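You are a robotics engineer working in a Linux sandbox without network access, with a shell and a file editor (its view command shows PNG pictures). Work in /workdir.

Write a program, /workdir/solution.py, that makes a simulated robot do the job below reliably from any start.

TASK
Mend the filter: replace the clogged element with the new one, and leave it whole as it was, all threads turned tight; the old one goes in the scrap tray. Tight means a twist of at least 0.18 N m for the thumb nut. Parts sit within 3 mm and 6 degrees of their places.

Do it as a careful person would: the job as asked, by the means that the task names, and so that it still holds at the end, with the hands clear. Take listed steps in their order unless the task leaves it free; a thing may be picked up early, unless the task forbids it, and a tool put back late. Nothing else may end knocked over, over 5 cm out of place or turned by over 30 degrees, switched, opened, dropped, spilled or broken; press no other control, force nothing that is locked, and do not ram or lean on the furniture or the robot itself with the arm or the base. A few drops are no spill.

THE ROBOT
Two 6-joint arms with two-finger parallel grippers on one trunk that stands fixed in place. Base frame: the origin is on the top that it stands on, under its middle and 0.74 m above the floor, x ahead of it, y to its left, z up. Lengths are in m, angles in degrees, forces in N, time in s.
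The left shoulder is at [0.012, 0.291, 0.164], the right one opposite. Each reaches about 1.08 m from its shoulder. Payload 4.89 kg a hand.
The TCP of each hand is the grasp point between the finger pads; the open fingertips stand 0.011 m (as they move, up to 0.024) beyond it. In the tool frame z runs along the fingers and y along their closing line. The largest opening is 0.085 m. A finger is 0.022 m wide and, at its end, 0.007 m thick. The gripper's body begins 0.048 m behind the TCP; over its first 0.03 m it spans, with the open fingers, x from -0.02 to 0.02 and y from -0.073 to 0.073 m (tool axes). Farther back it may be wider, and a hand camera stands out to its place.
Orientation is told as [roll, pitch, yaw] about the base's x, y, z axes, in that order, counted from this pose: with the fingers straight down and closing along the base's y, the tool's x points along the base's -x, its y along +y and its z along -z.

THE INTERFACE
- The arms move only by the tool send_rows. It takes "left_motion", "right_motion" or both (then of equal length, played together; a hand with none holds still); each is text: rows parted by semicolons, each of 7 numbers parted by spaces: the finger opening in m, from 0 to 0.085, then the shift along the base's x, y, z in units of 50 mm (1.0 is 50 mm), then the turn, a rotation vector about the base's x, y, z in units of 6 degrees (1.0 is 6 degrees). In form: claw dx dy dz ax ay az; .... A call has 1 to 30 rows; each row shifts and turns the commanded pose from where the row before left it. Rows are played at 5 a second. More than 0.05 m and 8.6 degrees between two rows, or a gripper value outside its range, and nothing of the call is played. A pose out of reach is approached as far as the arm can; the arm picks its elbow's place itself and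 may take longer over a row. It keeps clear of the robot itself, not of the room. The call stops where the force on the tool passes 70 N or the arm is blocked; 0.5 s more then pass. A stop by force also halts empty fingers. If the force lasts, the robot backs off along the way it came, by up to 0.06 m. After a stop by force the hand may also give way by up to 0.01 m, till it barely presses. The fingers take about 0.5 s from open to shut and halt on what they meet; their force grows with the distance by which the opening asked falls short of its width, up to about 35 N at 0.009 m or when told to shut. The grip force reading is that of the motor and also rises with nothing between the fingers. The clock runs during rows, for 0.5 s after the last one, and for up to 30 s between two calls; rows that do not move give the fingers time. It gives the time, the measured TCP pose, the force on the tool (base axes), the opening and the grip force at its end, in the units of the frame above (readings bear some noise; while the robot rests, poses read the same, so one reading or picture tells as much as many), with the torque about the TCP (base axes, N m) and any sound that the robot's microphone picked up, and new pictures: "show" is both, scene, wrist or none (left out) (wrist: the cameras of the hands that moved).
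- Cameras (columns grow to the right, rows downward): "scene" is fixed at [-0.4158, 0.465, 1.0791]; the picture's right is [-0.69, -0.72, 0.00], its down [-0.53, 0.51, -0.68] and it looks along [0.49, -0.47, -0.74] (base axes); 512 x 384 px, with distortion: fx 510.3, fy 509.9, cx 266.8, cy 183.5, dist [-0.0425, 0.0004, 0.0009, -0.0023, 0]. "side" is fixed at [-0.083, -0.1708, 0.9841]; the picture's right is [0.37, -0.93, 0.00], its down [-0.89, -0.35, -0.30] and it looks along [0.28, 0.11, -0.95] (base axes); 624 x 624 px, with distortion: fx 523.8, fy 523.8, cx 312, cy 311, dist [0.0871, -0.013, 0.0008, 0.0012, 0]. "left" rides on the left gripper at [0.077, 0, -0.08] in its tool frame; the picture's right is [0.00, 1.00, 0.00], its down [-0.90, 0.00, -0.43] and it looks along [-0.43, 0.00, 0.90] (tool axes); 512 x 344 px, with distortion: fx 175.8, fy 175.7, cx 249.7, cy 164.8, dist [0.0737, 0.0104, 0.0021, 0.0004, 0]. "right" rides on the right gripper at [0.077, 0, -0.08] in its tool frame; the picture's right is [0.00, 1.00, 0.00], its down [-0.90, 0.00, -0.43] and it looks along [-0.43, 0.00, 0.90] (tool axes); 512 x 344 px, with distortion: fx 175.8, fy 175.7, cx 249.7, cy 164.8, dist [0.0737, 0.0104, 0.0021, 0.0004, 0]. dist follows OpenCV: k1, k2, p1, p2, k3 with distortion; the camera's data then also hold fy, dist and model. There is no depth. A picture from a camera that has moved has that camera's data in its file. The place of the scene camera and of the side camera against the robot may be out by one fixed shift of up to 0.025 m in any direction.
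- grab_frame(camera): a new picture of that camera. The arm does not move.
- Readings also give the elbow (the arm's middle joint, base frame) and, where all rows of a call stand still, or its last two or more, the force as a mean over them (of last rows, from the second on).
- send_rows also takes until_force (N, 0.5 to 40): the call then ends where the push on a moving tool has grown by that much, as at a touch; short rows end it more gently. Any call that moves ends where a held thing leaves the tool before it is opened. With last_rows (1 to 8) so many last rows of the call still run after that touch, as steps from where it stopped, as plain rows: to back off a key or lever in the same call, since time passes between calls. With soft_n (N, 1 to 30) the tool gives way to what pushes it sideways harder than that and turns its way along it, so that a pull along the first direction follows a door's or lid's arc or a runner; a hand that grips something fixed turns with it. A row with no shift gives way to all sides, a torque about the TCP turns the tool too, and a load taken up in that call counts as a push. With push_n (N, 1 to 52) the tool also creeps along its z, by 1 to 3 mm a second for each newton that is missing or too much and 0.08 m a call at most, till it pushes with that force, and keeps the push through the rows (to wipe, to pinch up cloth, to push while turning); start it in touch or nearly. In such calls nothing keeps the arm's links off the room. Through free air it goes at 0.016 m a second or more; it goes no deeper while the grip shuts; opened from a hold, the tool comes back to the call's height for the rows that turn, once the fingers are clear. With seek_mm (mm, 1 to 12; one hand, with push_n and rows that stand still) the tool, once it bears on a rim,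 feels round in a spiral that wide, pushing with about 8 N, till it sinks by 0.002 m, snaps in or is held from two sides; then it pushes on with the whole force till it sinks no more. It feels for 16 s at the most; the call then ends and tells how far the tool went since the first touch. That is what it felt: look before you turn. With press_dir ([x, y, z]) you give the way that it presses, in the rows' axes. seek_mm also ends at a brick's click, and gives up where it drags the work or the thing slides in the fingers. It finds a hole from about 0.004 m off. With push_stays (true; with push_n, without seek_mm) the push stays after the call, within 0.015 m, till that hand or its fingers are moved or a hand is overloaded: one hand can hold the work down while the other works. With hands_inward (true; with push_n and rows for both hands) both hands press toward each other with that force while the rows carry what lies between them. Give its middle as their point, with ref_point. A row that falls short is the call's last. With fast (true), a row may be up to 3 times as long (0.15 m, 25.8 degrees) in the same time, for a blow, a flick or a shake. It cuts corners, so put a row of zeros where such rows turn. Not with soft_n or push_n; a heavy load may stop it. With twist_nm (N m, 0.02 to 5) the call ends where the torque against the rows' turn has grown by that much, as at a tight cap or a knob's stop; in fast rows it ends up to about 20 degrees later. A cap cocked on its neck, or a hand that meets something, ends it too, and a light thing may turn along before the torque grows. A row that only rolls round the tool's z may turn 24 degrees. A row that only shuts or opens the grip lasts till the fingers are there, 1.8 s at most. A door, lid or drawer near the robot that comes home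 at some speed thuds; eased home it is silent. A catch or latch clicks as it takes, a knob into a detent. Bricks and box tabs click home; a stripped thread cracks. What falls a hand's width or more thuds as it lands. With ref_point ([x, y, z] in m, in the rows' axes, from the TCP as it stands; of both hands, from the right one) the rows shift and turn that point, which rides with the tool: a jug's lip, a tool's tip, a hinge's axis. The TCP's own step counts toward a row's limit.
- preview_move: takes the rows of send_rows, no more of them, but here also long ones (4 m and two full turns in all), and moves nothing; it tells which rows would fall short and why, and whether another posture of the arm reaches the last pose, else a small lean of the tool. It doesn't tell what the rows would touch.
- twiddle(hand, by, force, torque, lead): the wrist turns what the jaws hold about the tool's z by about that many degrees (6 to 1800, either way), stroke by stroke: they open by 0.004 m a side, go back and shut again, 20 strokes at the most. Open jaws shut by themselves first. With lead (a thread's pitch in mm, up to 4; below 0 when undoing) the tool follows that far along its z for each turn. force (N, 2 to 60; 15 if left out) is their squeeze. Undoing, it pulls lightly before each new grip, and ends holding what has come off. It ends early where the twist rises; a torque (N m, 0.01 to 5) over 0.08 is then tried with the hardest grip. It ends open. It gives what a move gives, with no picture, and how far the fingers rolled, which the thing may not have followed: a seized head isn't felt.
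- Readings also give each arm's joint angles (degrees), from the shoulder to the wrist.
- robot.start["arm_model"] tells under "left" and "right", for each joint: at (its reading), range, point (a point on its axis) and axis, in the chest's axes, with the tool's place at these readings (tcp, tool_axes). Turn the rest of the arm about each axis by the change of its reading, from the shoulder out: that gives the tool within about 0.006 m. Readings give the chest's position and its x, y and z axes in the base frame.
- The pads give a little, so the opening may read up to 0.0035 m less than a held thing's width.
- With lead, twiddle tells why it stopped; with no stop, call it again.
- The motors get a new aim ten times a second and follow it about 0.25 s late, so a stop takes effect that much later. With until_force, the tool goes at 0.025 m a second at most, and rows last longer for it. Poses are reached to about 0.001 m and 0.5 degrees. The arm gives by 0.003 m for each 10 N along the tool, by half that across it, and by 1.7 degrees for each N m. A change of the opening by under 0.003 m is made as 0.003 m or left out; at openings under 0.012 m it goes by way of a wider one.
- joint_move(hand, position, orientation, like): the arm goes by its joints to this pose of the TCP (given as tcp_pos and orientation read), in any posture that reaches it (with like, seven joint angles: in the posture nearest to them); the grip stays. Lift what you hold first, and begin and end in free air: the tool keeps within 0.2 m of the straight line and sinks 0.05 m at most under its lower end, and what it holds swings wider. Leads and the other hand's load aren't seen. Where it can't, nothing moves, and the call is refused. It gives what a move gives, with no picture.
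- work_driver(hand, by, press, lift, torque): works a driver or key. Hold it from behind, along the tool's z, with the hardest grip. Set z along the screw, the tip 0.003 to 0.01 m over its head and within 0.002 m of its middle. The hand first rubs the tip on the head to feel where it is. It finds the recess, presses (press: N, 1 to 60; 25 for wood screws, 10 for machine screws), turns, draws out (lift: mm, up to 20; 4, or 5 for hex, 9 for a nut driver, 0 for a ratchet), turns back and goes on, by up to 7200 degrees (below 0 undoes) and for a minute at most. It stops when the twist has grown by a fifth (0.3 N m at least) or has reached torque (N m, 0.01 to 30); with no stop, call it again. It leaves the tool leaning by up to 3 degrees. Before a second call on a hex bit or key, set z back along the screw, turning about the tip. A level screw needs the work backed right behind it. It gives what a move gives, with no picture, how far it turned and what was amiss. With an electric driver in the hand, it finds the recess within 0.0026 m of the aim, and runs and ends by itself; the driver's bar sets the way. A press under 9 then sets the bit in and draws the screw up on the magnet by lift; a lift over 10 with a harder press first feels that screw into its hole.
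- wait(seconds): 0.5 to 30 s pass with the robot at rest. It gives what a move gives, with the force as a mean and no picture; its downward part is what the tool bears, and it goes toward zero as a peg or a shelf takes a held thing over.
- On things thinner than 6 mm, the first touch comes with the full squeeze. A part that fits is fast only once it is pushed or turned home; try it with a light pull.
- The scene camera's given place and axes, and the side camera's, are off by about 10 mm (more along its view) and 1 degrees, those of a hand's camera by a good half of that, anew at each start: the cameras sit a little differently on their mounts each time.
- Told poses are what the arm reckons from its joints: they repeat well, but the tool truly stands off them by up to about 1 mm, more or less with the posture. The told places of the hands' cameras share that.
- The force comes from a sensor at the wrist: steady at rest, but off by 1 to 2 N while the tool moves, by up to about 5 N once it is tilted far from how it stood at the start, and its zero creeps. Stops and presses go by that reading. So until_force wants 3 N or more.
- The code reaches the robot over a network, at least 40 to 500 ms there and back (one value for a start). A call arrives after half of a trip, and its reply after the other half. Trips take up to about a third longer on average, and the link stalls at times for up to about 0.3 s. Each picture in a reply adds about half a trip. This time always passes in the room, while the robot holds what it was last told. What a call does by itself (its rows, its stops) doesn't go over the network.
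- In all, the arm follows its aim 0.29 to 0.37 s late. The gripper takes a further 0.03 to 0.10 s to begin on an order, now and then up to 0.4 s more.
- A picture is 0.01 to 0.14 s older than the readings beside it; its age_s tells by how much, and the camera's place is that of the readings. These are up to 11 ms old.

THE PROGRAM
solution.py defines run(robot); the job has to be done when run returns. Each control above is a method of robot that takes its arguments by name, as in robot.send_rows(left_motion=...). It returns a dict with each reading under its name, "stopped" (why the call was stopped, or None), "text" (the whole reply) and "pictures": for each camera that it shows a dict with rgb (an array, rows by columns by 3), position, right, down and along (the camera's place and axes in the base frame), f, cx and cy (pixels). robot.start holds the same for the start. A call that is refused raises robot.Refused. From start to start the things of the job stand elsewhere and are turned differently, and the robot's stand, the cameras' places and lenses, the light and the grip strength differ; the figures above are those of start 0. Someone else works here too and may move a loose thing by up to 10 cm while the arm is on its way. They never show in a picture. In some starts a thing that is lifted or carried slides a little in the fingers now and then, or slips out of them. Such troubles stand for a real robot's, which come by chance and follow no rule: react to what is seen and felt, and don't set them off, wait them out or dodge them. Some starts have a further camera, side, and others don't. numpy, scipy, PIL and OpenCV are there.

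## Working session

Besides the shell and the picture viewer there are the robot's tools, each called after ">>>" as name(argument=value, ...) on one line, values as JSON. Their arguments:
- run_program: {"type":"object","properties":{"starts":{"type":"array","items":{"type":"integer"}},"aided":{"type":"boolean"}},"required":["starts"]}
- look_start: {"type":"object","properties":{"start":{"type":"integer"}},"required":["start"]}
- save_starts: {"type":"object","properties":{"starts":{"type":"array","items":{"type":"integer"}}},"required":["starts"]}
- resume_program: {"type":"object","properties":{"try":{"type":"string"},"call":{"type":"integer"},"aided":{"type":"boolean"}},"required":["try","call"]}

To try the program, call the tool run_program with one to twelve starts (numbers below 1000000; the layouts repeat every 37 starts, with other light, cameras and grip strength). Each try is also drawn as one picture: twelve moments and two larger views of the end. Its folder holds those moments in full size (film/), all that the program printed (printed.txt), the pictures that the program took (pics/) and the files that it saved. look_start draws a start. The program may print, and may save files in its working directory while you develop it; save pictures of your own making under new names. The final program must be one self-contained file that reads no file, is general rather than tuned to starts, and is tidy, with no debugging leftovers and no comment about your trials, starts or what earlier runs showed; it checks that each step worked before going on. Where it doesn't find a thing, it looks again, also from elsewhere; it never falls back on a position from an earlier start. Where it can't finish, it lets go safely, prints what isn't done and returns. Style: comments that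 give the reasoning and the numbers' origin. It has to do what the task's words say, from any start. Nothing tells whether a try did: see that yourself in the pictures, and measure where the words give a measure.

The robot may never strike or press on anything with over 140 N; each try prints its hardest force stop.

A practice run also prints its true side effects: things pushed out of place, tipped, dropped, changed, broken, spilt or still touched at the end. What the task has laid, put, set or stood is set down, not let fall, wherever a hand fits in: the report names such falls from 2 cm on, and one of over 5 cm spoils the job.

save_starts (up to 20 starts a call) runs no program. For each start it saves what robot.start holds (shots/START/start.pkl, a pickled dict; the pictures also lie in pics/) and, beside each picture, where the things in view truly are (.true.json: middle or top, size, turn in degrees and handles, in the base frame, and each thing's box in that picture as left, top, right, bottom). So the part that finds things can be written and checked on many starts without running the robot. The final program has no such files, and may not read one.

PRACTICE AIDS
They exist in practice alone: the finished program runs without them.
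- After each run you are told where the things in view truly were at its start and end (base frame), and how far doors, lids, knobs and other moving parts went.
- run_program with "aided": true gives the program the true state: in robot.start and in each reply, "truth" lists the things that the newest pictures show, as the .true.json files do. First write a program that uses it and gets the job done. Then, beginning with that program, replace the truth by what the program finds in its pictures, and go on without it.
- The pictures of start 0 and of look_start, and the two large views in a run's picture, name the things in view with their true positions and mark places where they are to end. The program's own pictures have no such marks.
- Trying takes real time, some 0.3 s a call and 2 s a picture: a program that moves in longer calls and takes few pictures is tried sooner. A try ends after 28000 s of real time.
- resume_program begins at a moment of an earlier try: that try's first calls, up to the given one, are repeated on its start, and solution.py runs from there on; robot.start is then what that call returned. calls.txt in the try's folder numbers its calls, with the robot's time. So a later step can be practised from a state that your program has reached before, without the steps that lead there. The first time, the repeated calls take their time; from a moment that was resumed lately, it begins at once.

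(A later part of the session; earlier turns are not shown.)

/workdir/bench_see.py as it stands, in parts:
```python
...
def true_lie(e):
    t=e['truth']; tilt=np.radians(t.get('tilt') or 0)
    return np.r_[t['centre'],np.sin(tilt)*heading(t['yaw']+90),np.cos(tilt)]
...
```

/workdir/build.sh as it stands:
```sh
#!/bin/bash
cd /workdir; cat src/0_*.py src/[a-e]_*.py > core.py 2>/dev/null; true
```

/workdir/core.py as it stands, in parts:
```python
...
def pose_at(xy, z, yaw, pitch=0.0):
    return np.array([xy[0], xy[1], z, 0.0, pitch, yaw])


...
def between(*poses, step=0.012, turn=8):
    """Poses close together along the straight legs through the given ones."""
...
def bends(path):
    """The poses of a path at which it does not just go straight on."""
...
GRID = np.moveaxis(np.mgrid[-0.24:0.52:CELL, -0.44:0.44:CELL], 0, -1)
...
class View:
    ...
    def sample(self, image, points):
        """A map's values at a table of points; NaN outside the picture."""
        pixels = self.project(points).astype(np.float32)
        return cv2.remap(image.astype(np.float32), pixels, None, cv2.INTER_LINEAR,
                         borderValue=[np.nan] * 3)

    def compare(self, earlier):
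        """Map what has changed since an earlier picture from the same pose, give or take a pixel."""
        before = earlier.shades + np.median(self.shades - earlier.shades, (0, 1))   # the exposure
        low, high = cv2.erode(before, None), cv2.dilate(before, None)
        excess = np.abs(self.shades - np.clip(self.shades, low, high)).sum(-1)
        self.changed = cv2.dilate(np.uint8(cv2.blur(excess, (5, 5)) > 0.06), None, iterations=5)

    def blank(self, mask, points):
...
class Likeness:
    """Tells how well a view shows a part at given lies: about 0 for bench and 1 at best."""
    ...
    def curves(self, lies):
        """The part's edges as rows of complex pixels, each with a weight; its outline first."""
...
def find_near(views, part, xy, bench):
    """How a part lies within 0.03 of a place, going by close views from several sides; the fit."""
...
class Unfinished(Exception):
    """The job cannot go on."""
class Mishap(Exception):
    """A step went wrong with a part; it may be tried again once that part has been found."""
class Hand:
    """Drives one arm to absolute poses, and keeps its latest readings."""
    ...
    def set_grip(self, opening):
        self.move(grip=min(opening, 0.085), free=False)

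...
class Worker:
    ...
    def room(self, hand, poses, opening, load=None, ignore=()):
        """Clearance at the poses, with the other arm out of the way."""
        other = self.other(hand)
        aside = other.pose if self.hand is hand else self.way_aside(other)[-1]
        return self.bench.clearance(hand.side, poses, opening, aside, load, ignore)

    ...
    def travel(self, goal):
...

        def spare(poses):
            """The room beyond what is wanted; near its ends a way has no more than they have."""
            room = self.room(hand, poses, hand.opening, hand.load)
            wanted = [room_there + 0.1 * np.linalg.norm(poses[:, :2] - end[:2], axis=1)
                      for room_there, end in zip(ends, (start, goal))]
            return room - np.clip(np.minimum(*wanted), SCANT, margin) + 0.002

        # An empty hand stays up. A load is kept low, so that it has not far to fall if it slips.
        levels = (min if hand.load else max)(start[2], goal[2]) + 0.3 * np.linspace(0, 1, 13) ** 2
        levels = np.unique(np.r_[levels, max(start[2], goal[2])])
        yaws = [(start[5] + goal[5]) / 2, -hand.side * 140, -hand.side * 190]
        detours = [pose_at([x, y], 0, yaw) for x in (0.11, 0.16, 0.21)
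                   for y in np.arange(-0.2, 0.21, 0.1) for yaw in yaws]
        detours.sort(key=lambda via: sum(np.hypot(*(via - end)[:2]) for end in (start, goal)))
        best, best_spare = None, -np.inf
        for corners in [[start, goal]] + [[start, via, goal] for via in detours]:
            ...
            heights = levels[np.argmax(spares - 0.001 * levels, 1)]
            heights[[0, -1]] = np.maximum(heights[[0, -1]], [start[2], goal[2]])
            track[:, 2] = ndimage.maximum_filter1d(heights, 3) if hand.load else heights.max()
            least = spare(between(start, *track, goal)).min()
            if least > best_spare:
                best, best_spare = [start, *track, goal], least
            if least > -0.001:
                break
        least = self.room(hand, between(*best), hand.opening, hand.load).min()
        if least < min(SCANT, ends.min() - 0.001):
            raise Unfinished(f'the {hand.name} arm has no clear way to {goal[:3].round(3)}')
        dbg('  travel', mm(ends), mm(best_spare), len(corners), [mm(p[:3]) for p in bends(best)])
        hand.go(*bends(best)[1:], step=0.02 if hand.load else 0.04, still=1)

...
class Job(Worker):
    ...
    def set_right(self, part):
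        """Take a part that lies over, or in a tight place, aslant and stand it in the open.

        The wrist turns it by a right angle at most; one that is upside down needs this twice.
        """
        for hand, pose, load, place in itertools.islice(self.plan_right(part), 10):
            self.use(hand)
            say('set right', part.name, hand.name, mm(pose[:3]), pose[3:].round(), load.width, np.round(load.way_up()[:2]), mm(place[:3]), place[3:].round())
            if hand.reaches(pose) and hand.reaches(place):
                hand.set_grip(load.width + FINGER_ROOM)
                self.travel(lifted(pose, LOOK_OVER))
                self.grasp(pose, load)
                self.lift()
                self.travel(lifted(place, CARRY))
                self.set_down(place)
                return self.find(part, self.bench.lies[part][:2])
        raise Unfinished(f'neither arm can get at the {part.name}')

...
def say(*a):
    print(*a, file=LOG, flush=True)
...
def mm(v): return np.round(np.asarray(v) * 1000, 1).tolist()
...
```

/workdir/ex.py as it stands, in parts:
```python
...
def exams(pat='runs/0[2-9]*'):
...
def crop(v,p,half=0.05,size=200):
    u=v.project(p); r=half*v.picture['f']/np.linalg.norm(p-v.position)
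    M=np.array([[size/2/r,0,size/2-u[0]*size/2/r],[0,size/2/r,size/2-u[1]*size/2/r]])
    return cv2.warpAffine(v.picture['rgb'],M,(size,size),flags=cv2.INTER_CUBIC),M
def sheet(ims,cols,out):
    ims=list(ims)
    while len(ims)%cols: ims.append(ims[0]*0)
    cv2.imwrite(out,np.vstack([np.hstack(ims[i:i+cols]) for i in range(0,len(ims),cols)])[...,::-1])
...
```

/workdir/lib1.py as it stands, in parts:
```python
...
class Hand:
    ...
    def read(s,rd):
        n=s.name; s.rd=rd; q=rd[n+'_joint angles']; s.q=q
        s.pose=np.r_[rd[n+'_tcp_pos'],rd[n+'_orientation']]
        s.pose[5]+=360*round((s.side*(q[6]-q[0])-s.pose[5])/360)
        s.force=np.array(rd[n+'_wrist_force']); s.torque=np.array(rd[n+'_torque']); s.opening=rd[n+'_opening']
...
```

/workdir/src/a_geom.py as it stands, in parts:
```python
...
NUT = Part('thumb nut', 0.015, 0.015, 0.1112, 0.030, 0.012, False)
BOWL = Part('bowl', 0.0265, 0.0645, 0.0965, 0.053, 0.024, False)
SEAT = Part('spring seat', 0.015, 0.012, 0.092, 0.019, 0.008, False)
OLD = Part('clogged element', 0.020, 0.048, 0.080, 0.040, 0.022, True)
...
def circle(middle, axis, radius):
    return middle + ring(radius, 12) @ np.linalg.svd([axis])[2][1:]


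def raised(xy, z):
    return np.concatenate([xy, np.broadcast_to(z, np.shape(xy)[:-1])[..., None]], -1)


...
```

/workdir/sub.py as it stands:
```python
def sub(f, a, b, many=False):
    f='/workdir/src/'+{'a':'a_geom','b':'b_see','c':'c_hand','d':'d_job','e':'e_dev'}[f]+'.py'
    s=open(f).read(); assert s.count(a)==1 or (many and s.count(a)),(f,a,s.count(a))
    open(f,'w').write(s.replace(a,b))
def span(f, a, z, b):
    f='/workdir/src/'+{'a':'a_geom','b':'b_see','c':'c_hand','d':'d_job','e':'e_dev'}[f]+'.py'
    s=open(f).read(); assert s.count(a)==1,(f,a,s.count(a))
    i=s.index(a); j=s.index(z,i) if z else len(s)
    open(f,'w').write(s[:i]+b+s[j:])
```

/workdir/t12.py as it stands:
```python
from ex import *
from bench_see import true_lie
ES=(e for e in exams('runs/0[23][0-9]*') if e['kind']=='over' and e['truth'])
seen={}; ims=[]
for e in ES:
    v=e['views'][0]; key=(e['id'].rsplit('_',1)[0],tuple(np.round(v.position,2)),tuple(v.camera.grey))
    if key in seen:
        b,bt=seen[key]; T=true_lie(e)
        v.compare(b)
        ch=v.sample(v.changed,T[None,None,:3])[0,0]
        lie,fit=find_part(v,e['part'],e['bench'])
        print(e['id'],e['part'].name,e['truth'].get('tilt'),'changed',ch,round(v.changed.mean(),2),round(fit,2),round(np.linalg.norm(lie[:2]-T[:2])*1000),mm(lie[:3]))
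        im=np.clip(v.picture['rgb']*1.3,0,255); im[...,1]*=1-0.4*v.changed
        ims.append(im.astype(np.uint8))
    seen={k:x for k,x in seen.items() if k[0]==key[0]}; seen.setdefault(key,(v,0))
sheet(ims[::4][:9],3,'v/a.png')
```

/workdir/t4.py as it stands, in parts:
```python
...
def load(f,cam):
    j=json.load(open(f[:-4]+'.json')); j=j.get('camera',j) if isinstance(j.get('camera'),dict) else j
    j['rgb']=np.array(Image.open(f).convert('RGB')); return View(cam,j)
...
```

```bash
cd /workdir; python3 t12.py 2>&1 | head -70
```

```text
029_11_2 spring seat 0 changed 1.0 0.36 1.01 5 [236.1, 70.7, 7.4]
029_11_5 clogged element 90 changed 1.0 0.37 0.74 2 [263.4, -18.4, 21.0]
029_11_6 clogged element 90 changed 1.0 0.35 0.7 4 [262.6, -14.9, 24.2]
029_11_8 clogged element 180 changed 1.0 0.36 0.56 3 [46.1, -112.6, 25.9]
029_11_9 clogged element 180 changed 1.0 0.37 0.72 2 [46.8, -112.9, 25.9]
029_2_2 spring seat 0 changed 1.0 0.18 1.03 1 [211.4, 14.6, 8.2]
029_2_5 clogged element 90 changed 1.0 0.33 0.73 2 [215.7, 26.9, 21.8]
029_2_7 clogged element 0 changed 1.0 0.38 0.86 3 [234.1, 212.0, 25.8]
029_2_8 clogged element 0 changed 1.0 0.36 0.92 0 [232.2, 213.9, 25.0]
029_2_10 new element 0 changed 1.0 0.54 0.45 4 [9.0, 162.2, 25.3]
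029_2_12 new element 90 changed 1.0 0.46 1.01 5 [11.7, 162.7, 21.2]
029_2_13 new element 90 changed 1.0 0.52 0.89 3 [9.9, 163.7, 22.6]
029_2_15 new element 0 changed 1.0 0.6 0.93 2 [195.3, 172.2, 24.4]
029_2_17 thumb nut 180 changed 1.0 0.37 0.6 2 [173.8, -149.7, 8.4]
029_2_18 thumb nut 180 changed 1.0 0.46 0.6 4 [171.7, -149.7, 8.0]
029_2_23 thumb nut 0 changed 1.0 0.06 0.59 12 [144.1, 117.8, 10.1]
029_4_3 thumb nut 0 changed 0.0 0.36 0.55 381 [125.5, 374.2, 16.7]
029_4_4 thumb nut 0 changed 0.0 0.32 0.36 213 [124.1, -196.4, 15.5]
029_5_2 clogged element 90 changed 1.0 0.44 0.57 4 [-3.8, -156.9, 20.0]
029_5_8 new element 90 changed 1.0 0.43 0.85 1 [65.5, 74.2, 20.9]
029_7_2 bowl 90 changed 1.0 0.38 0.71 4 [60.8, 116.5, 30.5]
029_7_5 bowl 0 changed 1.0 0.48 0.84 1 [150.9, 101.5, 32.7]
029_7_6 bowl 0 changed 1.0 0.33 0.82 1 [150.7, 102.1, 32.7]
029_7_8 spring seat 0 changed 1.0 0.5 0.94 2 [232.3, -78.1, 8.4]
029_7_10 spring seat 0 changed 1.0 0.4 0.97 6 [63.6, -88.2, 6.2]
029_7_12 new element 90 changed 1.0 0.4 0.96 2 [117.8, 227.9, 20.3]
029_7_13 new element 90 changed 1.0 0.41 0.93 1 [117.0, 229.1, 20.8]
029_8_2 spring seat 180 changed 1.0 0.45 1.04 1 [218.0, 44.5, 8.1]
029_8_4 spring seat 124 changed 1.0 0.41 0.36 163 [148.8, 45.9, 17.2]
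029_8_7 spring seat 0 changed 1.0 0.34 0.94 9 [35.5, 160.9, 6.6]
029_8_9 clogged element 90 changed 1.0 0.46 0.56 7 [119.3, 187.1, 27.1]
029_8_11 clogged element 90 changed 1.0 0.51 0.74 11 [57.7, 188.3, 26.8]
029_8_13 clogged element 0 changed 1.0 0.5 0.69 2 [53.9, 99.8, 27.0]
029_8_14 clogged element 0 changed 1.0 0.47 0.8 1 [52.7, 101.2, 26.8]
029_8_16 spring seat 0 changed 1.0 0.43 1.04 2 [231.3, 5.9, 9.0]
029_8_18 thumb nut 0 changed 1.0 0.48 0.65 3 [252.0, 129.8, 10.1]
030_15_5 thumb nut 90 changed 1.0 0.33 0.5 325 [281.2, -262.3, 15.3]
030_15_7 thumb nut 90 changed 1.0 0.3 0.56 1 [229.7, 52.6, 15.6]
030_15_8 thumb nut 90 changed 1.0 0.34 0.6 2 [229.8, 55.3, 15.5]
030_15_10 thumb nut 0 changed 1.0 0.51 0.76 1 [239.1, 16.4, 8.9]
030_15_12 bowl 52 changed 1.0 0.32 0.51 39 [120.9, 46.4, 36.9]
030_15_15 bowl 0 changed 1.0 0.35 0.79 1 [107.5, 100.0, 33.0]
030_15_17 spring seat 13 changed 1.0 0.41 0.95 3 [198.3, -0.9, 9.0]
030_15_19 spring seat 0 changed 1.0 0.47 0.98 4 [145.6, -111.1, 6.9]
030_15_21 thumb nut 0 changed 1.0 0.32 0.7 1 [234.4, -5.6, 8.2]
030_15_23 thumb nut 90 changed 1.0 0.37 0.57 2 [206.4, -103.5, 15.2]
030_15_25 thumb nut 0 changed 1.0 0.46 0.77 1 [235.6, 21.2, 7.9]
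030_15_26 thumb nut 0 changed 1.0 0.28 0.7 2 [234.4, 23.2, 11.2]
030_16_3 thumb nut 0 changed 1.0 0.3 0.67 2 [240.6, 31.3, 9.1]
030_16_5 thumb nut 0 changed 1.0 0.33 0.7 2 [236.9, 44.8, 9.7]
030_16_7 thumb nut 0 changed 1.0 0.35 0.69 3 [241.5, 96.3, 12.5]
030_16_9 spring seat 124 changed 1.0 0.5 0.91 2 [280.6, -24.1, 11.1]
030_16_10 spring seat 124 changed 1.0 0.49 0.91 2 [279.9, -22.3, 11.1]
030_16_12 spring seat 0 changed 1.0 0.5 1.0 4 [229.0, 81.8, 7.2]
030_16_13 spring seat 0 changed 1.0 0.49 0.98 2 [228.6, 86.6, 7.2]
030_16_15 bowl 90 changed 1.0 0.46 0.67 7 [196.0, 186.3, 34.8]
030_16_17 bowl 180 changed 1.0 0.47 0.59 3 [88.9, 113.8, 33.8]
030_16_18 bowl 180 changed 1.0 0.49 0.51 2 [89.3, 116.1, 33.5]
030_16_20 bowl 90 changed 1.0 0.53 0.73 5 [142.0, 108.6, 38.7]
030_16_22 bowl 0 changed 1.0 0.47 0.8 2 [94.4, 112.7, 32.8]
030_16_23 bowl 0 changed 1.0 0.42 0.8 2 [94.0, 113.4, 32.6]
030_19_2 thumb nut 180 changed 1.0 0.22 0.52 6 [188.1, -102.7, 9.7]
030_19_5 thumb nut 0 changed 1.0 0.31 0.69 5 [204.7, -196.0, 9.8]
030_19_6 thumb nut 0 changed 1.0 0.07 0.7 6 [205.0, -195.5, 8.0]
030_19_8 bowl 90 changed 1.0 0.45 0.77 1 [228.4, -5.2, 28.5]
030_19_10 bowl 90 changed 1.0 0.46 0.64 5 [175.3, -147.4, 26.6]
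030_19_12 bowl 90 changed 1.0 0.41 0.65 5 [185.7, -149.9, 26.7]
030_19_14 bowl 180 changed 1.0 0.43 0.56 2 [177.3, 100.5, 41.2]
030_19_16 bowl 90 changed 1.0 0.48 0.76 4 [189.3, -158.2, 31.2]
030_19_17 bowl 90 changed 1.0 0.5 0.79 5 [189.2, -156.5, 26.7]
```

View /workdir/v/a.png

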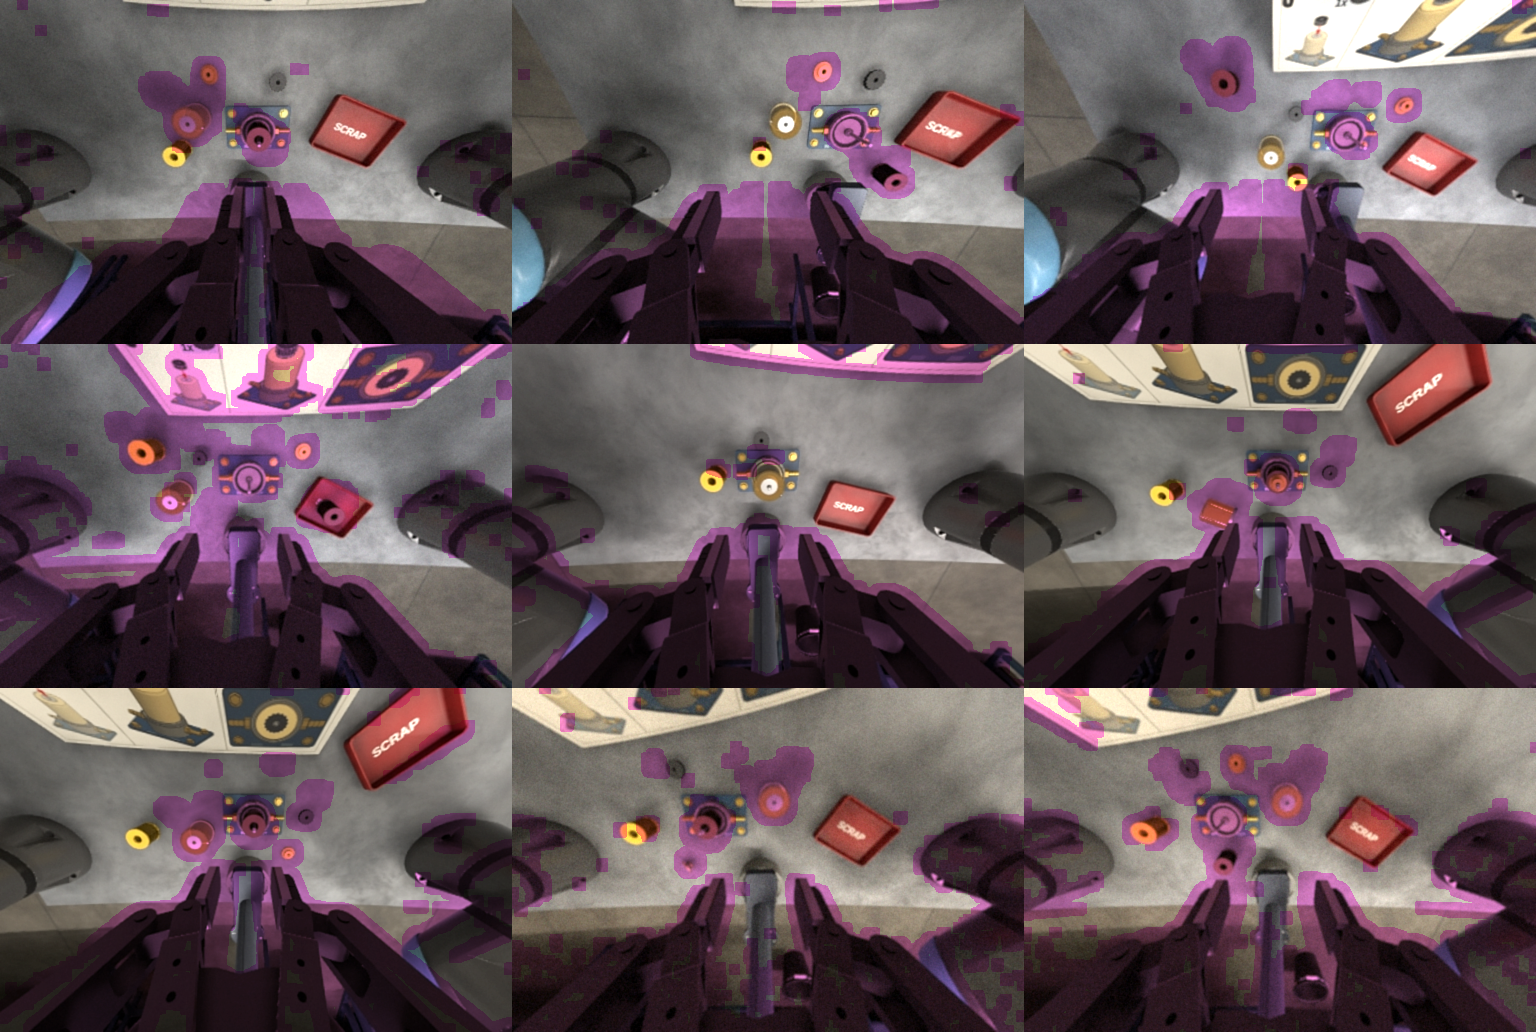

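```bash
cd /workdir; cat > t13.py <<'E'
from ex import *
from bench_see import true_lie
ES=(e for e in exams('runs/0[23][0-9]*') if e['kind']=='over' and e['truth'])
seen={}; out=[]
for e in ES:
    v=e['views'][0]; key=(e['id'].rsplit('_',1)[0],tuple(np.round(v.position,2)),tuple(v.camera.grey))
    T=true_lie(e)
    if key in seen and np.linalg.norm(seen[key][1][:2]-T[:2])>0.04:
        b=seen[key][0]; row=[]
        for it in (1,2):
            before = b.shades + np.median(v.shades - b.shades, (0, 1))
            low, high = cv2.erode(before, None,iterations=it), cv2.dilate(before, None,iterations=it)
            ex=cv2.blur(np.abs(v.shades - np.clip(v.shades, low, high)).sum(-1),(5,5))
            g=v.sample(ex,raised(GRID,0)); ok=(v.sample(v.clear*b.clear,raised(GRID,0))>0.99)&(np.abs(GRID[...,1])<0.3)&(GRID[...,0]>-0.05)&(GRID[...,0]<0.28)
            row+=[np.nanmax(g[np.linalg.norm(GRID-T[:2],axis=-1)<0.012]),np.nanpercentile(g[ok],70)]
        out.append((np.round(row,3).tolist(),e['id'],e['part'].name))
    seen={k:x for k,x in seen.items() if k[0]==key[0]}; seen.setdefault(key,(v,T))
for o in sorted(out)[:8]: print(o)
print(np.max([o[0] for o in out],0))
E
python3 t13.py
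```

```text
([0.032999999821186066, 0.035999998450279236, 0.012000000104308128, 0.010999999940395355], '030_20_20', 'thumb nut')
([0.3799999952316284, 0.009999999776482582, 0.2840000092983246, 0.003000000026077032], '030_15_26', 'thumb nut')
([0.4099999964237213, 0.014999999664723873, 0.3160000145435333, 0.004999999888241291], '030_20_5', 'bowl')
([0.48100000619888306, 0.004999999888241291, 0.3149999976158142, 0.0020000000949949026], '030_15_12', 'bowl')
([0.6039999723434448, 0.009999999776482582, 0.5899999737739563, 0.003000000026077032], '030_21_4', 'thumb nut')
([0.6610000133514404, 0.013000000268220901, 0.6389999985694885, 0.004000000189989805], '030_16_3', 'thumb nut')
([0.7070000171661377, 0.02199999988079071, 0.6269999742507935, 0.007000000216066837], '029_8_18', 'thumb nut')
([0.7739999890327454, 0.008999999612569809, 0.7570000290870667, 0.003000000026077032], '030_19_14', 'bowl')
[2.54900002 0.05       2.53200006 0.012     ]
```

```bash
cd /workdir; python3 - <<'E'
from sub import *
sub('b','''give or take a pixel."""''','''give or take 2 pixels."""''')
sub('b','''        low, high = cv2.erode(before, None), cv2.dilate(before, None)
        excess = np.abs(self.shades - np.clip(self.shades, low, high)).sum(-1)
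        self.changed = cv2.dilate(np.uint8(cv2.blur(excess, (5, 5)) > 0.06), None, iterations=5)
''','''        low, high = cv2.erode(before, np.ones((5, 5))), cv2.dilate(before, np.ones((5, 5)))
        excess = np.abs(self.shades - np.clip(self.shades, low, high)).sum(-1)
        # Grain comes to about 0.01, and the grey nut on the grey bench to about 0.3.
        self.changed = cv2.dilate(np.uint8(cv2.blur(excess, (5, 5)) > 0.1), np.ones((13, 13)))
''')
span('d','        # An empty hand stays up.','        least = self.room(hand, between(*best)','''        def way(corners, low):
            """A way past these corners: as low as there is room for, or else level and high."""
            levels = (min if low else max)(start[2], goal[2]) + 0.3 * np.linspace(0, 1, 13) ** 2
            levels = np.unique(np.r_[levels, max(start[2], goal[2])])
            track = between(*np.array(corners) * [1, 1, 0, 1, 1, 1])
            table = np.repeat(track[:, None], len(levels), 1)
            table[..., 2] = levels
            spares = np.minimum(spare(table.reshape(-1, 6)), 0).reshape(len(track), -1)
            heights = levels[np.argmax(spares - 0.001 * levels, 1)]
            heights[[0, -1]] = np.maximum(heights[[0, -1]], [start[2], goal[2]])
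            track[:, 2] = ndimage.maximum_filter1d(heights, 3) if low else heights.max()
            return [start, *track, goal]

        yaws = [(start[5] + goal[5]) / 2, -hand.side * 140, -hand.side * 190]
        detours = [pose_at([x, y], 0, yaw) for x in (0.11, 0.16, 0.21)
                   for y in np.arange(-0.2, 0.21, 0.1) for yaw in yaws]
        detours.sort(key=lambda via: sum(np.hypot(*(via - end)[:2]) for end in (start, goal)))
        routes = [[start, goal]] + [[start, via, goal] for via in detours]
        best, best_spare = None, -np.inf
        # An empty hand stays up if it can. A load is kept low, so that it has not far to fall.
        for low, corners in itertools.product([True] if hand.load else [False, True], routes):
            path = way(corners, low)
            least = spare(between(*path)).min()
            if least > best_spare:
                best, best_spare = path, least
            if least > -0.001:
                break
''')
sub('d',"raise Unfinished(f'neither arm can get at the {part.name}')","raise Mishap(f'neither arm can get at the {part.name}')")
E
./build.sh
cat > f_carry.py <<'E'

_r = np.random.default_rng(int(os.getcwd().split('start')[-1]) + SEED)
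_go, _drops = Hand.go, {}
def _faulty(self, *path, **options):
    if self.load and options.get('step') == 0.02 and _drops.get(self.load.part, 0) < 2 and _r.random() < RATE:
        _drops[self.load.part] = _drops.get(self.load.part, 0) + 1
        poses = between(self.aim, *path)
        _go(self, *bends(poses[:_r.integers(2, len(poses) + 1)])[1:], step=0.02)
        say('FAULT', self.load.part.name, mm(self.pose[:3])); print('FAULT', self.load.part.name, mm(self.pose[:3]))
        self.robot.send_rows(**{self.name + '_motion': ';'.join([f'{min(self.opening + 0.008, 0.085)} 0 0 0 0 0 0'] * 5)})
        self.set_grip(self.grip)
    return _go(self, *path, **options)
Hand.go = _faulty
E
(cat core.py; echo; echo 'SEED, RATE = 0, 0.5'; cat f_carry.py) > solution.py; python3 -c "import ast;ast.parse(open('solution.py').read())"
```

```text
(no output)
```

>>> run_program(starts=[22,23,24,25,26,27,28,29], aided=true)

```text
start 22: the program ran to its end; ended at 444 s after 250 calls; force stops 0; side effects: none; picture: runs/031_start22/film.png
truly, at the start (base frame, m): new element middle [0.021, 0.175, 0.024], turned -7.0 degrees; spring seat middle [0.145, 0.09, 0.086], turned -90.0 degrees; filter bowl middle [0.145, 0.09, 0.064], turned -90.0 degrees; thumb nut middle [0.145, 0.09, 0.104], turned -90.0 degrees; clogged element middle [0.145, 0.09, 0.056], turned -90.0 degrees; scrap tray top [0.138, -0.097, 0.004], turned -83.0 degrees; light switch rocker middle [0.534, 0.3, 0.453], turned to 7.0 degrees (shut -7.0, open 7.0); filter leaflet middle [0.356, -0.037, 0.133], turned -91.0 degrees; scrap tray middle [0.138, -0.097, 0.013], turned -83.0 degrees
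truly, at the end (base frame, m): new element middle [0.021, 0.175, 0.024], turned -7.0 degrees; spring seat middle [0.352, 0.31, 0.011], turned 157.0 degrees; filter bowl middle [0.049, 0.099, 0.032], turned -80.0 degrees; thumb nut middle [0.216, 0.016, 0.008], turned 62.0 degrees; clogged element middle [0.145, 0.09, 0.056], turned -90.0 degrees; scrap tray top [0.138, -0.097, 0.004], turned -83.0 degrees; light switch rocker middle [0.534, 0.3, 0.453], turned to 7.0 degrees (shut -7.0, open 7.0); filter leaflet middle [0.356, -0.037, 0.133], turned -91.0 degrees; scrap tray middle [0.138, -0.097, 0.013], turned -83.0 degrees
truly, parts that move: light switch rocker turns from -7 (shut) to 7 (open) degrees: 7 at the start, 7 to 7 on the way, 7 at the end
FAULT thumb nut [191.3, 41.0, 74.8]
Trying again: the thumb nut has left the fingers.
FAULT thumb nut [205.3, 60.1, 85.3]
Trying again: the thumb nut has left the fingers.
FAULT spring seat [161.9, 117.9, 151.2]
Trying again: the spring seat has left the fingers.
Trying again: neither arm can get at the spring seat.
Stopped: the spring seat is nowhere to be seen. Not done: take off the spring seat, scrap the clogged element, fit the new element, fit the spring seat, fit the bowl, fit the thumb nut.

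start 23: the program ran to its end; ended at 1019 s after 421 calls; force stops 0; side effects: none; picture: runs/031_start23/film.png
truly, at the start (base frame, m): new element middle [0.011, 0.118, 0.024], turned 178.0 degrees; spring seat middle [0.145, -0.01, 0.086], turned -90.0 degrees; filter bowl middle [0.145, -0.01, 0.064], turned -90.0 degrees; thumb nut middle [0.145, -0.01, 0.104], turned -90.0 degrees; clogged element middle [0.145, -0.01, 0.056], turned -90.0 degrees; light switch rocker middle [0.534, 0.2, 0.453], turned to 7.0 degrees (shut -7.0, open 7.0); filter leaflet middle [0.353, 0.033, 0.133], turned -93.0 degrees
truly, at the end (base frame, m): 
truly, parts that move: light switch rocker turns from -7 (shut) to 7 (open) degrees: 7 at the start, 7 to 7 on the way, 7 at the end
FAULT spring seat [152.5, -77.4, 87.1]
Trying again: the spring seat has left the fingers.
FAULT clogged element [137.0, -45.0, 170.9]
Trying again: the clogged element has left the fingers.
FAULT clogged element [183.9, -144.2, 62.7]
FAULT new element [94.5, 37.4, 165.9]
Trying again: the new element has left the fingers.
FAULT new element [123.4, -50.2, 148.7]
Trying again: the new element has left the fingers.
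FAULT spring seat [100.0, -77.7, 76.5]
Trying again: the spring seat has left the fingers.
Stopped: the left arm has no clear way to [0.016 0.2   0.045]. Not done: fit the spring seat, fit the bowl, fit the thumb nut.

start 24: the program ran to its end; ended at 294 s after 170 calls; force stops 0; side effects: none; picture: runs/031_start24/film.png
truly, at the start (base frame, m): new element middle [0.161, 0.147, 0.024], turned -160.0 degrees; spring seat middle [0.145, -0.01, 0.086], turned -90.0 degrees; filter bowl middle [0.145, -0.01, 0.064], turned -90.0 degrees; thumb nut middle [0.145, -0.01, 0.104], turned -90.0 degrees; clogged element middle [0.145, -0.01, 0.056], turned -90.0 degrees; scrap tray top [0.184, -0.178, 0.004], turned -103.0 degrees; filter leaflet middle [0.393, 0.031, 0.133], turned -84.0 degrees
truly, at the end (base frame, m): new element middle [0.161, 0.147, 0.024], turned -160.0 degrees; spring seat middle [0.145, -0.01, 0.086], turned -90.0 degrees; filter bowl middle [0.145, -0.01, 0.064], turned -90.0 degrees; thumb nut middle [0.224, -0.044, 0.008], turned -99.0 degrees; clogged element middle [0.145, -0.01, 0.056], turned -90.0 degrees; scrap tray top [0.184, -0.178, 0.004], turned -103.0 degrees; scrap tray middle [0.184, -0.178, 0.013], turned -103.0 degrees; filter leaflet middle [0.393, 0.031, 0.133], turned -84.0 degrees
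FAULT thumb nut [223.3, -38.6, 93.8]
Trying again: the thumb nut has left the fingers.
Stopped: the thumb nut is nowhere to be seen. Not done: take off the thumb nut, take off the bowl, take off the spring seat, scrap the clogged element, fit the new element, fit the spring seat, fit the bowl, fit the thumb nut.

start 25: the program ran to its end; ended at 613 s after 310 calls; force stops 0; side effects: none; picture: runs/031_start25/film.png
truly, at the start (base frame, m): new element middle [0.058, 0.081, 0.024], turned 175.0 degrees; spring seat middle [0.145, 0.09, 0.086], turned -90.0 degrees; filter bowl middle [0.145, 0.09, 0.064], turned -90.0 degrees; thumb nut middle [0.145, 0.09, 0.104], turned -90.0 degrees; clogged element middle [0.145, 0.09, 0.056], turned -90.0 degrees; scrap tray top [0.078, -0.165, 0.004], turned -89.0 degrees; filter leaflet middle [0.386, 0.027, 0.133], turned -79.0 degrees; grease tin middle [0.255, -0.535, 0.012], turned -90.0 degrees; bolt carton middle [0.17, -0.53, 0.012], turned -95.0 degrees
truly, at the end (base frame, m): 
truly, parts that move: brown box lid flap turns from 90 (shut) to 0 (open) degrees: 0 at the start, 0 to 0 on the way, 0 at the end
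FAULT thumb nut [219.4, 34.4, 49.8]
Trying again: the thumb nut has left the fingers.
FAULT thumb nut [218.5, 34.2, 41.3]
Trying again: the thumb nut has left the fingers.
FAULT bowl [144.8, 125.2, 183.4]
Trying again: the bowl has left the fingers.
Stopped: the bowl is nowhere to be seen. Not done: take off the bowl, take off the spring seat, scrap the clogged element, fit the new element, fit the spring seat, fit the bowl, fit the thumb nut.

start 26: the program ran to its end; ended at 880 s after 439 calls; force stops 0; side effects: none; picture: runs/031_start26/film.png
truly, at the start (base frame, m): new element middle [0.016, 0.118, 0.024], turned -178.0 degrees; spring seat middle [0.095, 0.04, 0.086], turned -90.0 degrees; filter bowl middle [0.095, 0.04, 0.064], turned -90.0 degrees; thumb nut middle [0.095, 0.04, 0.104], turned -90.0 degrees; clogged element middle [0.095, 0.04, 0.056], turned -90.0 degrees; scrap tray top [0.102, -0.23, 0.004], turned -65.0 degrees; filter leaflet middle [0.32, -0.014, 0.133], turned -81.0 degrees
truly, at the end (base frame, m): new element middle [0.095, 0.04, 0.056], turned 113.0 degrees; spring seat middle [0.226, -0.082, 0.011], turned -171.0 degrees; filter bowl middle [0.096, -0.08, 0.032], turned -150.0 degrees; thumb nut middle [0.108, 0.15, 0.008], turned -75.0 degrees; clogged element middle [0.105, -0.227, 0.028], turned -91.0 degrees; scrap tray top [0.102, -0.23, 0.004], turned -65.0 degrees; filter leaflet middle [0.32, -0.014, 0.133], turned -81.0 degrees
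truly, parts that move: brown box lid flap turns from 90 (shut) to 0 (open) degrees: 0 at the start, 0 to 0 on the way, 0 at the end
FAULT thumb nut [102.5, 110.2, 109.6]
Trying again: the thumb nut has left the fingers.
FAULT thumb nut [153.6, 186.8, 249.9]
Trying again: the thumb nut has left the fingers.
FAULT spring seat [102.3, 33.8, 150.7]
Trying again: the spring seat has left the fingers.
Trying again: neither arm can get at the spring seat.
Trying again: neither arm can get at the spring seat.
Trying again: neither arm can get at the spring seat.
Trying again: neither arm can get at the spring seat.
Trying again: neither arm can get at the spring seat.
Stopped: neither arm can get at the spring seat. Not done: fit the spring seat, fit the bowl, fit the thumb nut.

start 27: the program ran to its end; ended at 694 s after 372 calls; force stops 0; side effects: ff worn was dropped, not set down; picture: runs/031_start27/film.png
truly, at the start (base frame, m): new element middle [0.15, 0.191, 0.024], turned -137.0 degrees; filter bowl middle [0.145, 0.09, 0.064], turned -90.0 degrees; thumb nut middle [0.145, 0.09, 0.104], turned -90.0 degrees; clogged element middle [0.145, 0.09, 0.056], turned -90.0 degrees; scrap tray top [0.149, -0.169, 0.004], turned -98.0 degrees; light switch rocker middle [0.534, 0.3, 0.453], turned to 7.0 degrees (shut -7.0, open 7.0); filter leaflet middle [0.377, -0.003, 0.133], turned -85.0 degrees
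truly, at the end (base frame, m): new element middle [0.15, 0.191, 0.024], turned -137.0 degrees; spring seat middle [0.227, 0.053, 0.006], turned 10.0 degrees; filter bowl middle [0.143, -0.043, 0.032], turned -99.0 degrees; thumb nut middle [0.059, 0.125, 0.008], turned 122.0 degrees; clogged element middle [0.166, 0.0, 0.019], turned -138.0 degrees; scrap tray top [0.149, -0.169, 0.004], turned -98.0 degrees; scrap tray middle [0.149, -0.169, 0.013], turned -98.0 degrees; filter leaflet middle [0.377, -0.003, 0.133], turned -85.0 degrees
truly, parts that move: light switch rocker turns from -7 (shut) to 7 (open) degrees: 7 at the start, 7 to 7 on the way, 7 at the end
FAULT bowl [143.7, -32.3, 76.3]
FAULT spring seat [161.0, 82.8, 151.2]
Trying again: the spring seat has left the fingers.
FAULT spring seat [216.0, 62.4, 60.0]
Trying again: the spring seat has left the fingers.
FAULT clogged element [146.6, 39.1, 157.2]
Trying again: the clogged element has left the fingers.
Stopped: the clogged element is nowhere to be seen. Not done: scrap the clogged element, fit the new element, fit the spring seat, fit the bowl, fit the thumb nut.

start 28: the program ran to its end; ended at 388 s after 217 calls; force stops 0; side effects: none; picture: runs/031_start28/film.png
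truly, at the start (base frame, m): new element middle [0.249, 0.073, 0.024], turned 7.0 degrees; spring seat middle [0.145, -0.01, 0.086], turned -90.0 degrees; filter bowl middle [0.145, -0.01, 0.064], turned -90.0 degrees; thumb nut middle [0.145, -0.01, 0.104], turned -90.0 degrees; clogged element middle [0.145, -0.01, 0.056], turned -90.0 degrees; scrap tray top [0.185, -0.207, 0.004], turned -80.0 degrees; filter leaflet middle [0.409, -0.075, 0.133], turned -93.0 degrees
truly, at the end (base frame, m): new element middle [0.249, 0.073, 0.024], turned 7.0 degrees; spring seat middle [0.095, -0.116, 0.006], turned 170.0 degrees; filter bowl middle [0.144, 0.121, 0.032], turned -97.0 degrees; thumb nut middle [0.202, -0.025, 0.008], turned -2.0 degrees; clogged element middle [0.051, 0.141, 0.02], turned -70.0 degrees; scrap tray top [0.185, -0.207, 0.004], turned -80.0 degrees; filter leaflet middle [0.409, -0.075, 0.133], turned -93.0 degrees
FAULT clogged element [153.0, -50.4, 167.8]
Trying again: the clogged element has left the fingers.
FAULT clogged element [267.7, -78.5, 58.7]
Stopped: the left arm did not get where it was sent: it fell short. Not done: scrap the clogged element, fit the new element, fit the spring seat, fit the bowl, fit the thumb nut.

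start 29: the program ran to its end; ended at 459 s after 219 calls; force stops 0; side effects: ff nut on the floor; picture: runs/031_start29/film.png
truly, at the start (base frame, m): new element middle [0.152, 0.138, 0.024], turned 90.0 degrees; spring seat middle [0.145, -0.01, 0.086], turned -90.0 degrees; filter bowl middle [0.145, -0.01, 0.064], turned -90.0 degrees; thumb nut middle [0.145, -0.01, 0.104], turned -90.0 degrees; clogged element middle [0.145, -0.01, 0.056], turned -90.0 degrees; scrap tray top [0.088, -0.214, 0.004], turned -111.0 degrees; light switch rocker middle [0.534, 0.2, 0.453], turned to 7.0 degrees (shut -7.0, open 7.0); filter leaflet middle [0.35, -0.026, 0.133], turned -86.0 degrees
truly, at the end (base frame, m): new element middle [0.152, 0.138, 0.024], turned 90.0 degrees; spring seat middle [0.145, -0.01, 0.086], turned -90.0 degrees; filter bowl middle [0.145, -0.01, 0.064], turned -90.0 degrees; thumb nut middle [-1.488, 0.359, -0.725], turned -165.0 degrees; clogged element middle [0.145, -0.01, 0.056], turned -90.0 degrees; scrap tray top [0.088, -0.214, 0.004], turned -111.0 degrees; filter leaflet middle [0.35, -0.026, 0.133], turned -86.0 degrees; scrap tray middle [0.088, -0.214, 0.013], turned -111.0 degrees
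truly, parts that move: light switch rocker turns from -7 (shut) to 7 (open) degrees: 7 at the start, 7 to 7 on the way, 7 at the end
FAULT thumb nut [174.6, -78.5, 105.2]
Trying again: the thumb nut has left the fingers.
   ! 348.1 [152.0, -104.8, 63.0] stopped in row 14 (right hand): the held thing left the tool; the commanded pose is now the measured one
Trying again: the thumb nut has left the fingers.
FAULT thumb nut [106.1, 1.7, 282.7]
   ! 396.4 [106.0, 1.8, 282.6] heard: thud, thud
Trying again: the thumb nut has left the fingers.
Stopped: the thumb nut is nowhere to be seen. Not done: take off the thumb nut, take off the bowl, take off the spring seat, scrap the clogged element, fit the new element, fit the spring seat, fit the bowl, fit the thumb nut.
```

```bash
cd /workdir; for s in 22 23 24 25 26 27 28 29; do echo "== $s"; grep -h "^TRUTH\|^FAULT\|^MISHAP\|^examine\|^search\|^set right\|^review\|^wiggled\|^tray True\|^stand" runs/031_start$s/log.txt | tail -16 | cut -c1-130; done
```

```text
== 22
FAULT spring seat [161.9, 117.9, 151.2]
MISHAP the spring seat has left the fingers
examine spring seat [161.8, 118.2] [148.3, 135.7, 19.7] [ 0.8  -0.11 -0.59] 0.42
review spring seat [148.3, 135.7] [148.5, 46.6] 0.33
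MISHAP neither arm can get at the spring seat
examine spring seat [148.3, 135.7] [147.1, 134.0, 17.2] [ 0.85 -0.21 -0.47] 0.38
search spring seat left 0 [148.4, 45.8, 17.2] 0.33
examine spring seat [148.4, 45.8] [177.2, 42.6, 11.0] [ 0.69 -0.71 -0.14] 0.24
search spring seat left 0.14 [180.2, 44.6, 10.7] 0.28
search spring seat left -0.14 [179.0, 38.4, 12.9] 0.27
search spring seat left 0 [179.3, 41.8, 11.2] 0.3
search spring seat left 0.14 [112.1, 136.4, 12.5] 0.28
search spring seat left -0.14 [178.9, 38.8, 12.9] 0.27
search spring seat left 0 [179.6, 41.5, 11.2] 0.28
search spring seat left 0.14 [180.3, 44.8, 10.7] 0.29
search spring seat left -0.14 [179.0, 39.0, 12.8] 0.27
== 23
search new element left 0 [31.1, 170.5, 23.3] 0.78
examine new element [31.1, 170.5] [23.2, 171.6, 20.4] [-0.96 -0.29  0.  ] 0.91
set right new element left [5.6, 166.2, 32.4] [  0. -35.  17.] 0.04 [50.  5.] [170.3, -131.5, 44.9] [   0.   50. -160.]
FAULT new element [123.4, -50.2, 148.7]
MISHAP the new element has left the fingers
examine new element [124.0, -49.1] [128.1, -68.2, 25.5] [-0.06 -0.9   0.43] 0.17
search new element left 0 [170.8, -148.1, 20.7] 0.92
examine new element [170.8, -148.1] [173.4, -149.1, 20.3] [0.52 0.85 0.01] 0.92
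set right new element left [181.2, -136.3, 34.1] [   0.  -20. -121.] 0.04 [50. 19.] [149.2, -131.9, 48.1] [   0.   50. -150.]
stand new element True -0.3
examine new element [156.4, -127.6] [144.0, -133.3, 23.9] [0.01 0.02 1.  ] 0.85
FAULT spring seat [100.0, -77.7, 76.5]
MISHAP the spring seat has left the fingers
examine spring seat [99.7, -78.3] [99.3, -80.5, 3.0] [-0.  0. -1.] 0.87
set right spring seat left [94.5, -93.6, 24.7] [   0.   35. -110.] 0.03 [-35. 110.] [192.0, 230.0, 32.5] [   0.  -35. -140.]
set right spring seat left [88.6, -89.5, 24.7] [  0. -35.  40.] 0.03 [50. 95.] [15.9, 199.5, 30.2] [   0.   50. -190.]
== 24
FAULT thumb nut [223.3, -38.6, 93.8]
MISHAP the thumb nut has left the fingers
examine thumb nut [223.0, -38.8] [224.1, -44.3, 7.1] [-0.03  0.03  1.  ] 0.38
search thumb nut right 0 [-16.1, -436.7, 16.7] 0.33
search thumb nut right 0.14 [25.0, -54.8, 16.7] 0.4
search thumb nut right -0.14 [222.6, -45.0, 9.2] 0.57
examine thumb nut [222.6, -45.0] [224.3, -44.4, 7.7] [-0.02  0.03  1.  ] 0.38
search thumb nut right 0 [129.1, 386.0, 16.8] 0.31
search thumb nut right 0.14 [21.5, -54.6, 16.7] 0.41
search thumb nut right -0.14 [24.1, 57.3, 16.7] 0.41
search thumb nut right 0 [177.3, 38.9, 11.5] 0.26
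search thumb nut right 0.14 [12.8, -357.8, 16.5] 0.3
search thumb nut right -0.14 [23.7, 57.7, 16.7] 0.41
== 25
examine thumb nut [136.8, -191.5] [139.3, -196.1, 13.8] [ 0.91  0.   -0.41] 0.36
search thumb nut left 0.14 [218.6, 38.7, 10.5] 0.6
examine thumb nut [218.6, 38.7] [219.2, 35.8, 6.6] [-0.09 -0.05  0.99] 0.4
stand thumb nut True -0.6
FAULT bowl [144.8, 125.2, 183.4]
MISHAP the bowl has left the fingers
examine bowl [144.6, 124.9] [144.9, 113.6, 73.8] [ 0.11 -0.41 -0.9 ] 0.19
search bowl left 0 [147.3, 316.9, 35.6] 0.65
search bowl right 0.14 [147.3, 326.5, 33.0] 0.62
search bowl right -0.14 [149.8, 63.5, 74.6] 0.18
search bowl right 0 [145.4, 328.9, 32.6] 0.68
search bowl right 0.14 [135.7, 345.2, 27.1] 0.36
search bowl right -0.14 [149.8, 63.7, 74.5] 0.18
search bowl right 0 [148.7, 316.1, 39.5] 0.65
search bowl right 0.14 [146.7, 327.0, 33.7] 0.61
search bowl right -0.14 [164.2, 71.9, 66.8] 0.18
== 26
stand clogged element True -0.6
review new element [22.8, 118.0] [13.9, 117.0] 0.24
FAULT spring seat [102.3, 33.8, 150.7]
MISHAP the spring seat has left the fingers
examine spring seat [102.3, 33.4] [113.9, 34.2, 46.0] [ 0.77 -0.04 -0.64] 0.35
search spring seat left 0 [218.3, -85.5, 13.5] 0.79
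examine spring seat [218.3, -85.5] [225.4, -81.8, 10.2] [ 0.65  0.54 -0.54] 0.78
MISHAP neither arm can get at the spring seat
examine spring seat [225.4, -81.8] [225.5, -82.0, 10.9] [ 0.65  0.53 -0.54] 0.76
MISHAP neither arm can get at the spring seat
examine spring seat [225.5, -82.0] [225.7, -81.9, 10.7] [ 0.65  0.54 -0.54] 0.77
MISHAP neither arm can get at the spring seat
examine spring seat [225.7, -81.9] [225.5, -81.8, 11.0] [ 0.65  0.54 -0.54] 0.77
MISHAP neither arm can get at the spring seat
examine spring seat [225.5, -81.8] [225.5, -81.8, 10.7] [ 0.65  0.54 -0.54] 0.76
MISHAP neither arm can get at the spring seat
== 27
search clogged element right 0.14 [152.9, 92.6, 65.2] 0.43
examine clogged element [152.9, 92.6] [143.9, 84.9, 50.1] [0.89 0.45 0.05] 0.24
search clogged element right -0.14 [149.6, 61.9, 56.9] 0.39
examine clogged element [149.6, 61.9] [147.6, 78.5, 58.4] [-0.96  0.08  0.25] 0.26
search clogged element right 0 [157.2, 75.1, 61.1] 0.41
examine clogged element [157.2, 75.1] [149.3, 80.0, 58.0] [-0.97 -0.05  0.23] 0.25
search clogged element right 0.14 [170.4, 8.9, 21.5] 0.44
examine clogged element [170.4, 8.9] [166.3, 1.4, 17.3] [-0.68  0.73  0.01] 0.31
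search clogged element right -0.14 [173.2, -12.0, 29.8] 0.36
examine clogged element [173.2, -12.0] [166.9, -1.4, 18.6] [ 0.66 -0.75  0.07] 0.26
search clogged element right 0 [147.2, 92.8, 63.2] 0.3
examine clogged element [147.2, 92.8] [150.5, 92.1, 56.0] [ 0.23 -0.96  0.13] 0.24
search clogged element right 0.14 [156.2, 99.8, 60.1] 0.42
examine clogged element [156.2, 99.8] [150.0, 88.6, 52.9] [-0.46 -0.87  0.17] 0.26
search clogged element right -0.14 [172.6, -11.7, 29.8] 0.38
examine clogged element [172.6, -11.7] [166.8, -1.2, 17.2] [ 0.66 -0.75  0.01] 0.29
== 28
stand thumb nut True -0.4
stand bowl True -0.4
stand spring seat True 0.3
FAULT clogged element [153.0, -50.4, 167.8]
MISHAP the clogged element has left the fingers
examine clogged element [153.1, -50.4] [146.9, -11.6, 52.4] [ 0.39 -0.91  0.15] 0.21
search clogged element left 0 [276.8, -87.6, 22.5] 0.77
examine clogged element [276.8, -87.6] [279.7, -91.7, 17.4] [0.06 1.   0.01] 0.59
set right clogged element left [279.7, -91.7, 30.7] [ 0.  0. -3.] 0.048 [  0 100] [48.0, 148.0, 33.6] [  0.   0. -70.]
FAULT clogged element [267.7, -78.5, 58.7]
stand clogged element True 11.0
== 29
set right thumb nut right [207.0, -56.4, 25.2] [  0.  20. -12.] 0.03 [0. 2.] [144.9, -111.0, 27.2] [ 0.  0. 80.]
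MISHAP the thumb nut has left the fingers
examine thumb nut [151.4, -104.9] [168.4, -135.6, 15.5] [ 0.94  0.32 -0.09] 0.5
set right thumb nut right [176.9, -132.7, 28.4] [ 0. 35. 19.] 0.03 [-35.  25.] [55.5, 95.8, 26.0] [  0. -35. -60.]
FAULT thumb nut [106.1, 1.7, 282.7]
MISHAP the thumb nut has left the fingers
examine thumb nut [106.1, 1.3] [133.5, -3.0, 110.3] [ 0.87 -0.24 -0.43] 0.28
search thumb nut right 0 [131.0, 380.9, 16.8] 0.33
search thumb nut right 0.14 [27.0, -52.3, 16.7] 0.41
search thumb nut right -0.14 [25.8, 50.7, 16.7] 0.4
search thumb nut right 0 [185.5, -11.4, 16.5] 0.28
search thumb nut right 0.14 [20.7, -54.7, 16.7] 0.4
search thumb nut right -0.14 [21.9, 51.1, 16.7] 0.38
search thumb nut right 0 [185.2, -12.9, 15.6] 0.27
search thumb nut right 0.14 [156.2, -200.8, 15.1] 0.26
search thumb nut right -0.14 [130.4, -382.6, 16.7] 0.39
```

```bash
cd /workdir; cat > t8.py <<'E'
from ex import *
import sys
from bench_see import true_lie
ims=[]; part={'n':NUT,'o':OLD,'b':BOWL,'s':SEAT}[sys.argv[2]]; lim=float(sys.argv[3]); seen=set()
for e in exams(sys.argv[1]):
    if e['kind']!='close' or e['part'] is not part or not e['truth']: continue
    T=true_lie(e)
    if np.linalg.norm(T[:2]-e['xy'])>0.03 or tuple(T[:2]) in seen: continue
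    seen.add(tuple(T[:2]))
    lie,fit=find_near(e['views'],part,e['xy'],e['bench'])
    print(e['id'],round(fit,2),mm(lie[:3]-T[:3]),lie[3:].round(2),e['truth'].get('tilt'))
    if fit>lim: continue
    for v in e['views']:
        im,M=crop(v,T[:3],part.radius+part.height/2+0.015,200)
        im=np.clip(im*(130/v.camera.grey.mean()),0,255).astype(np.uint8)
        for c,w in Likeness(v,part,v.clear).curves(lie[None]):
            for p in c[0]: cv2.circle(im,tuple(np.round(M@[p.real,p.imag,1]).astype(int).tolist()),1,(255,0,255),-1)
        ims.append(im)
sheet(ims[:30],6,'v/a.png')
E
python3 t8.py 'runs/0[23][189]*' o 0.56
```

```text
bash:  6227 Killed                     python3 t8.py 'runs/0[23][189]*' o 0.56
```

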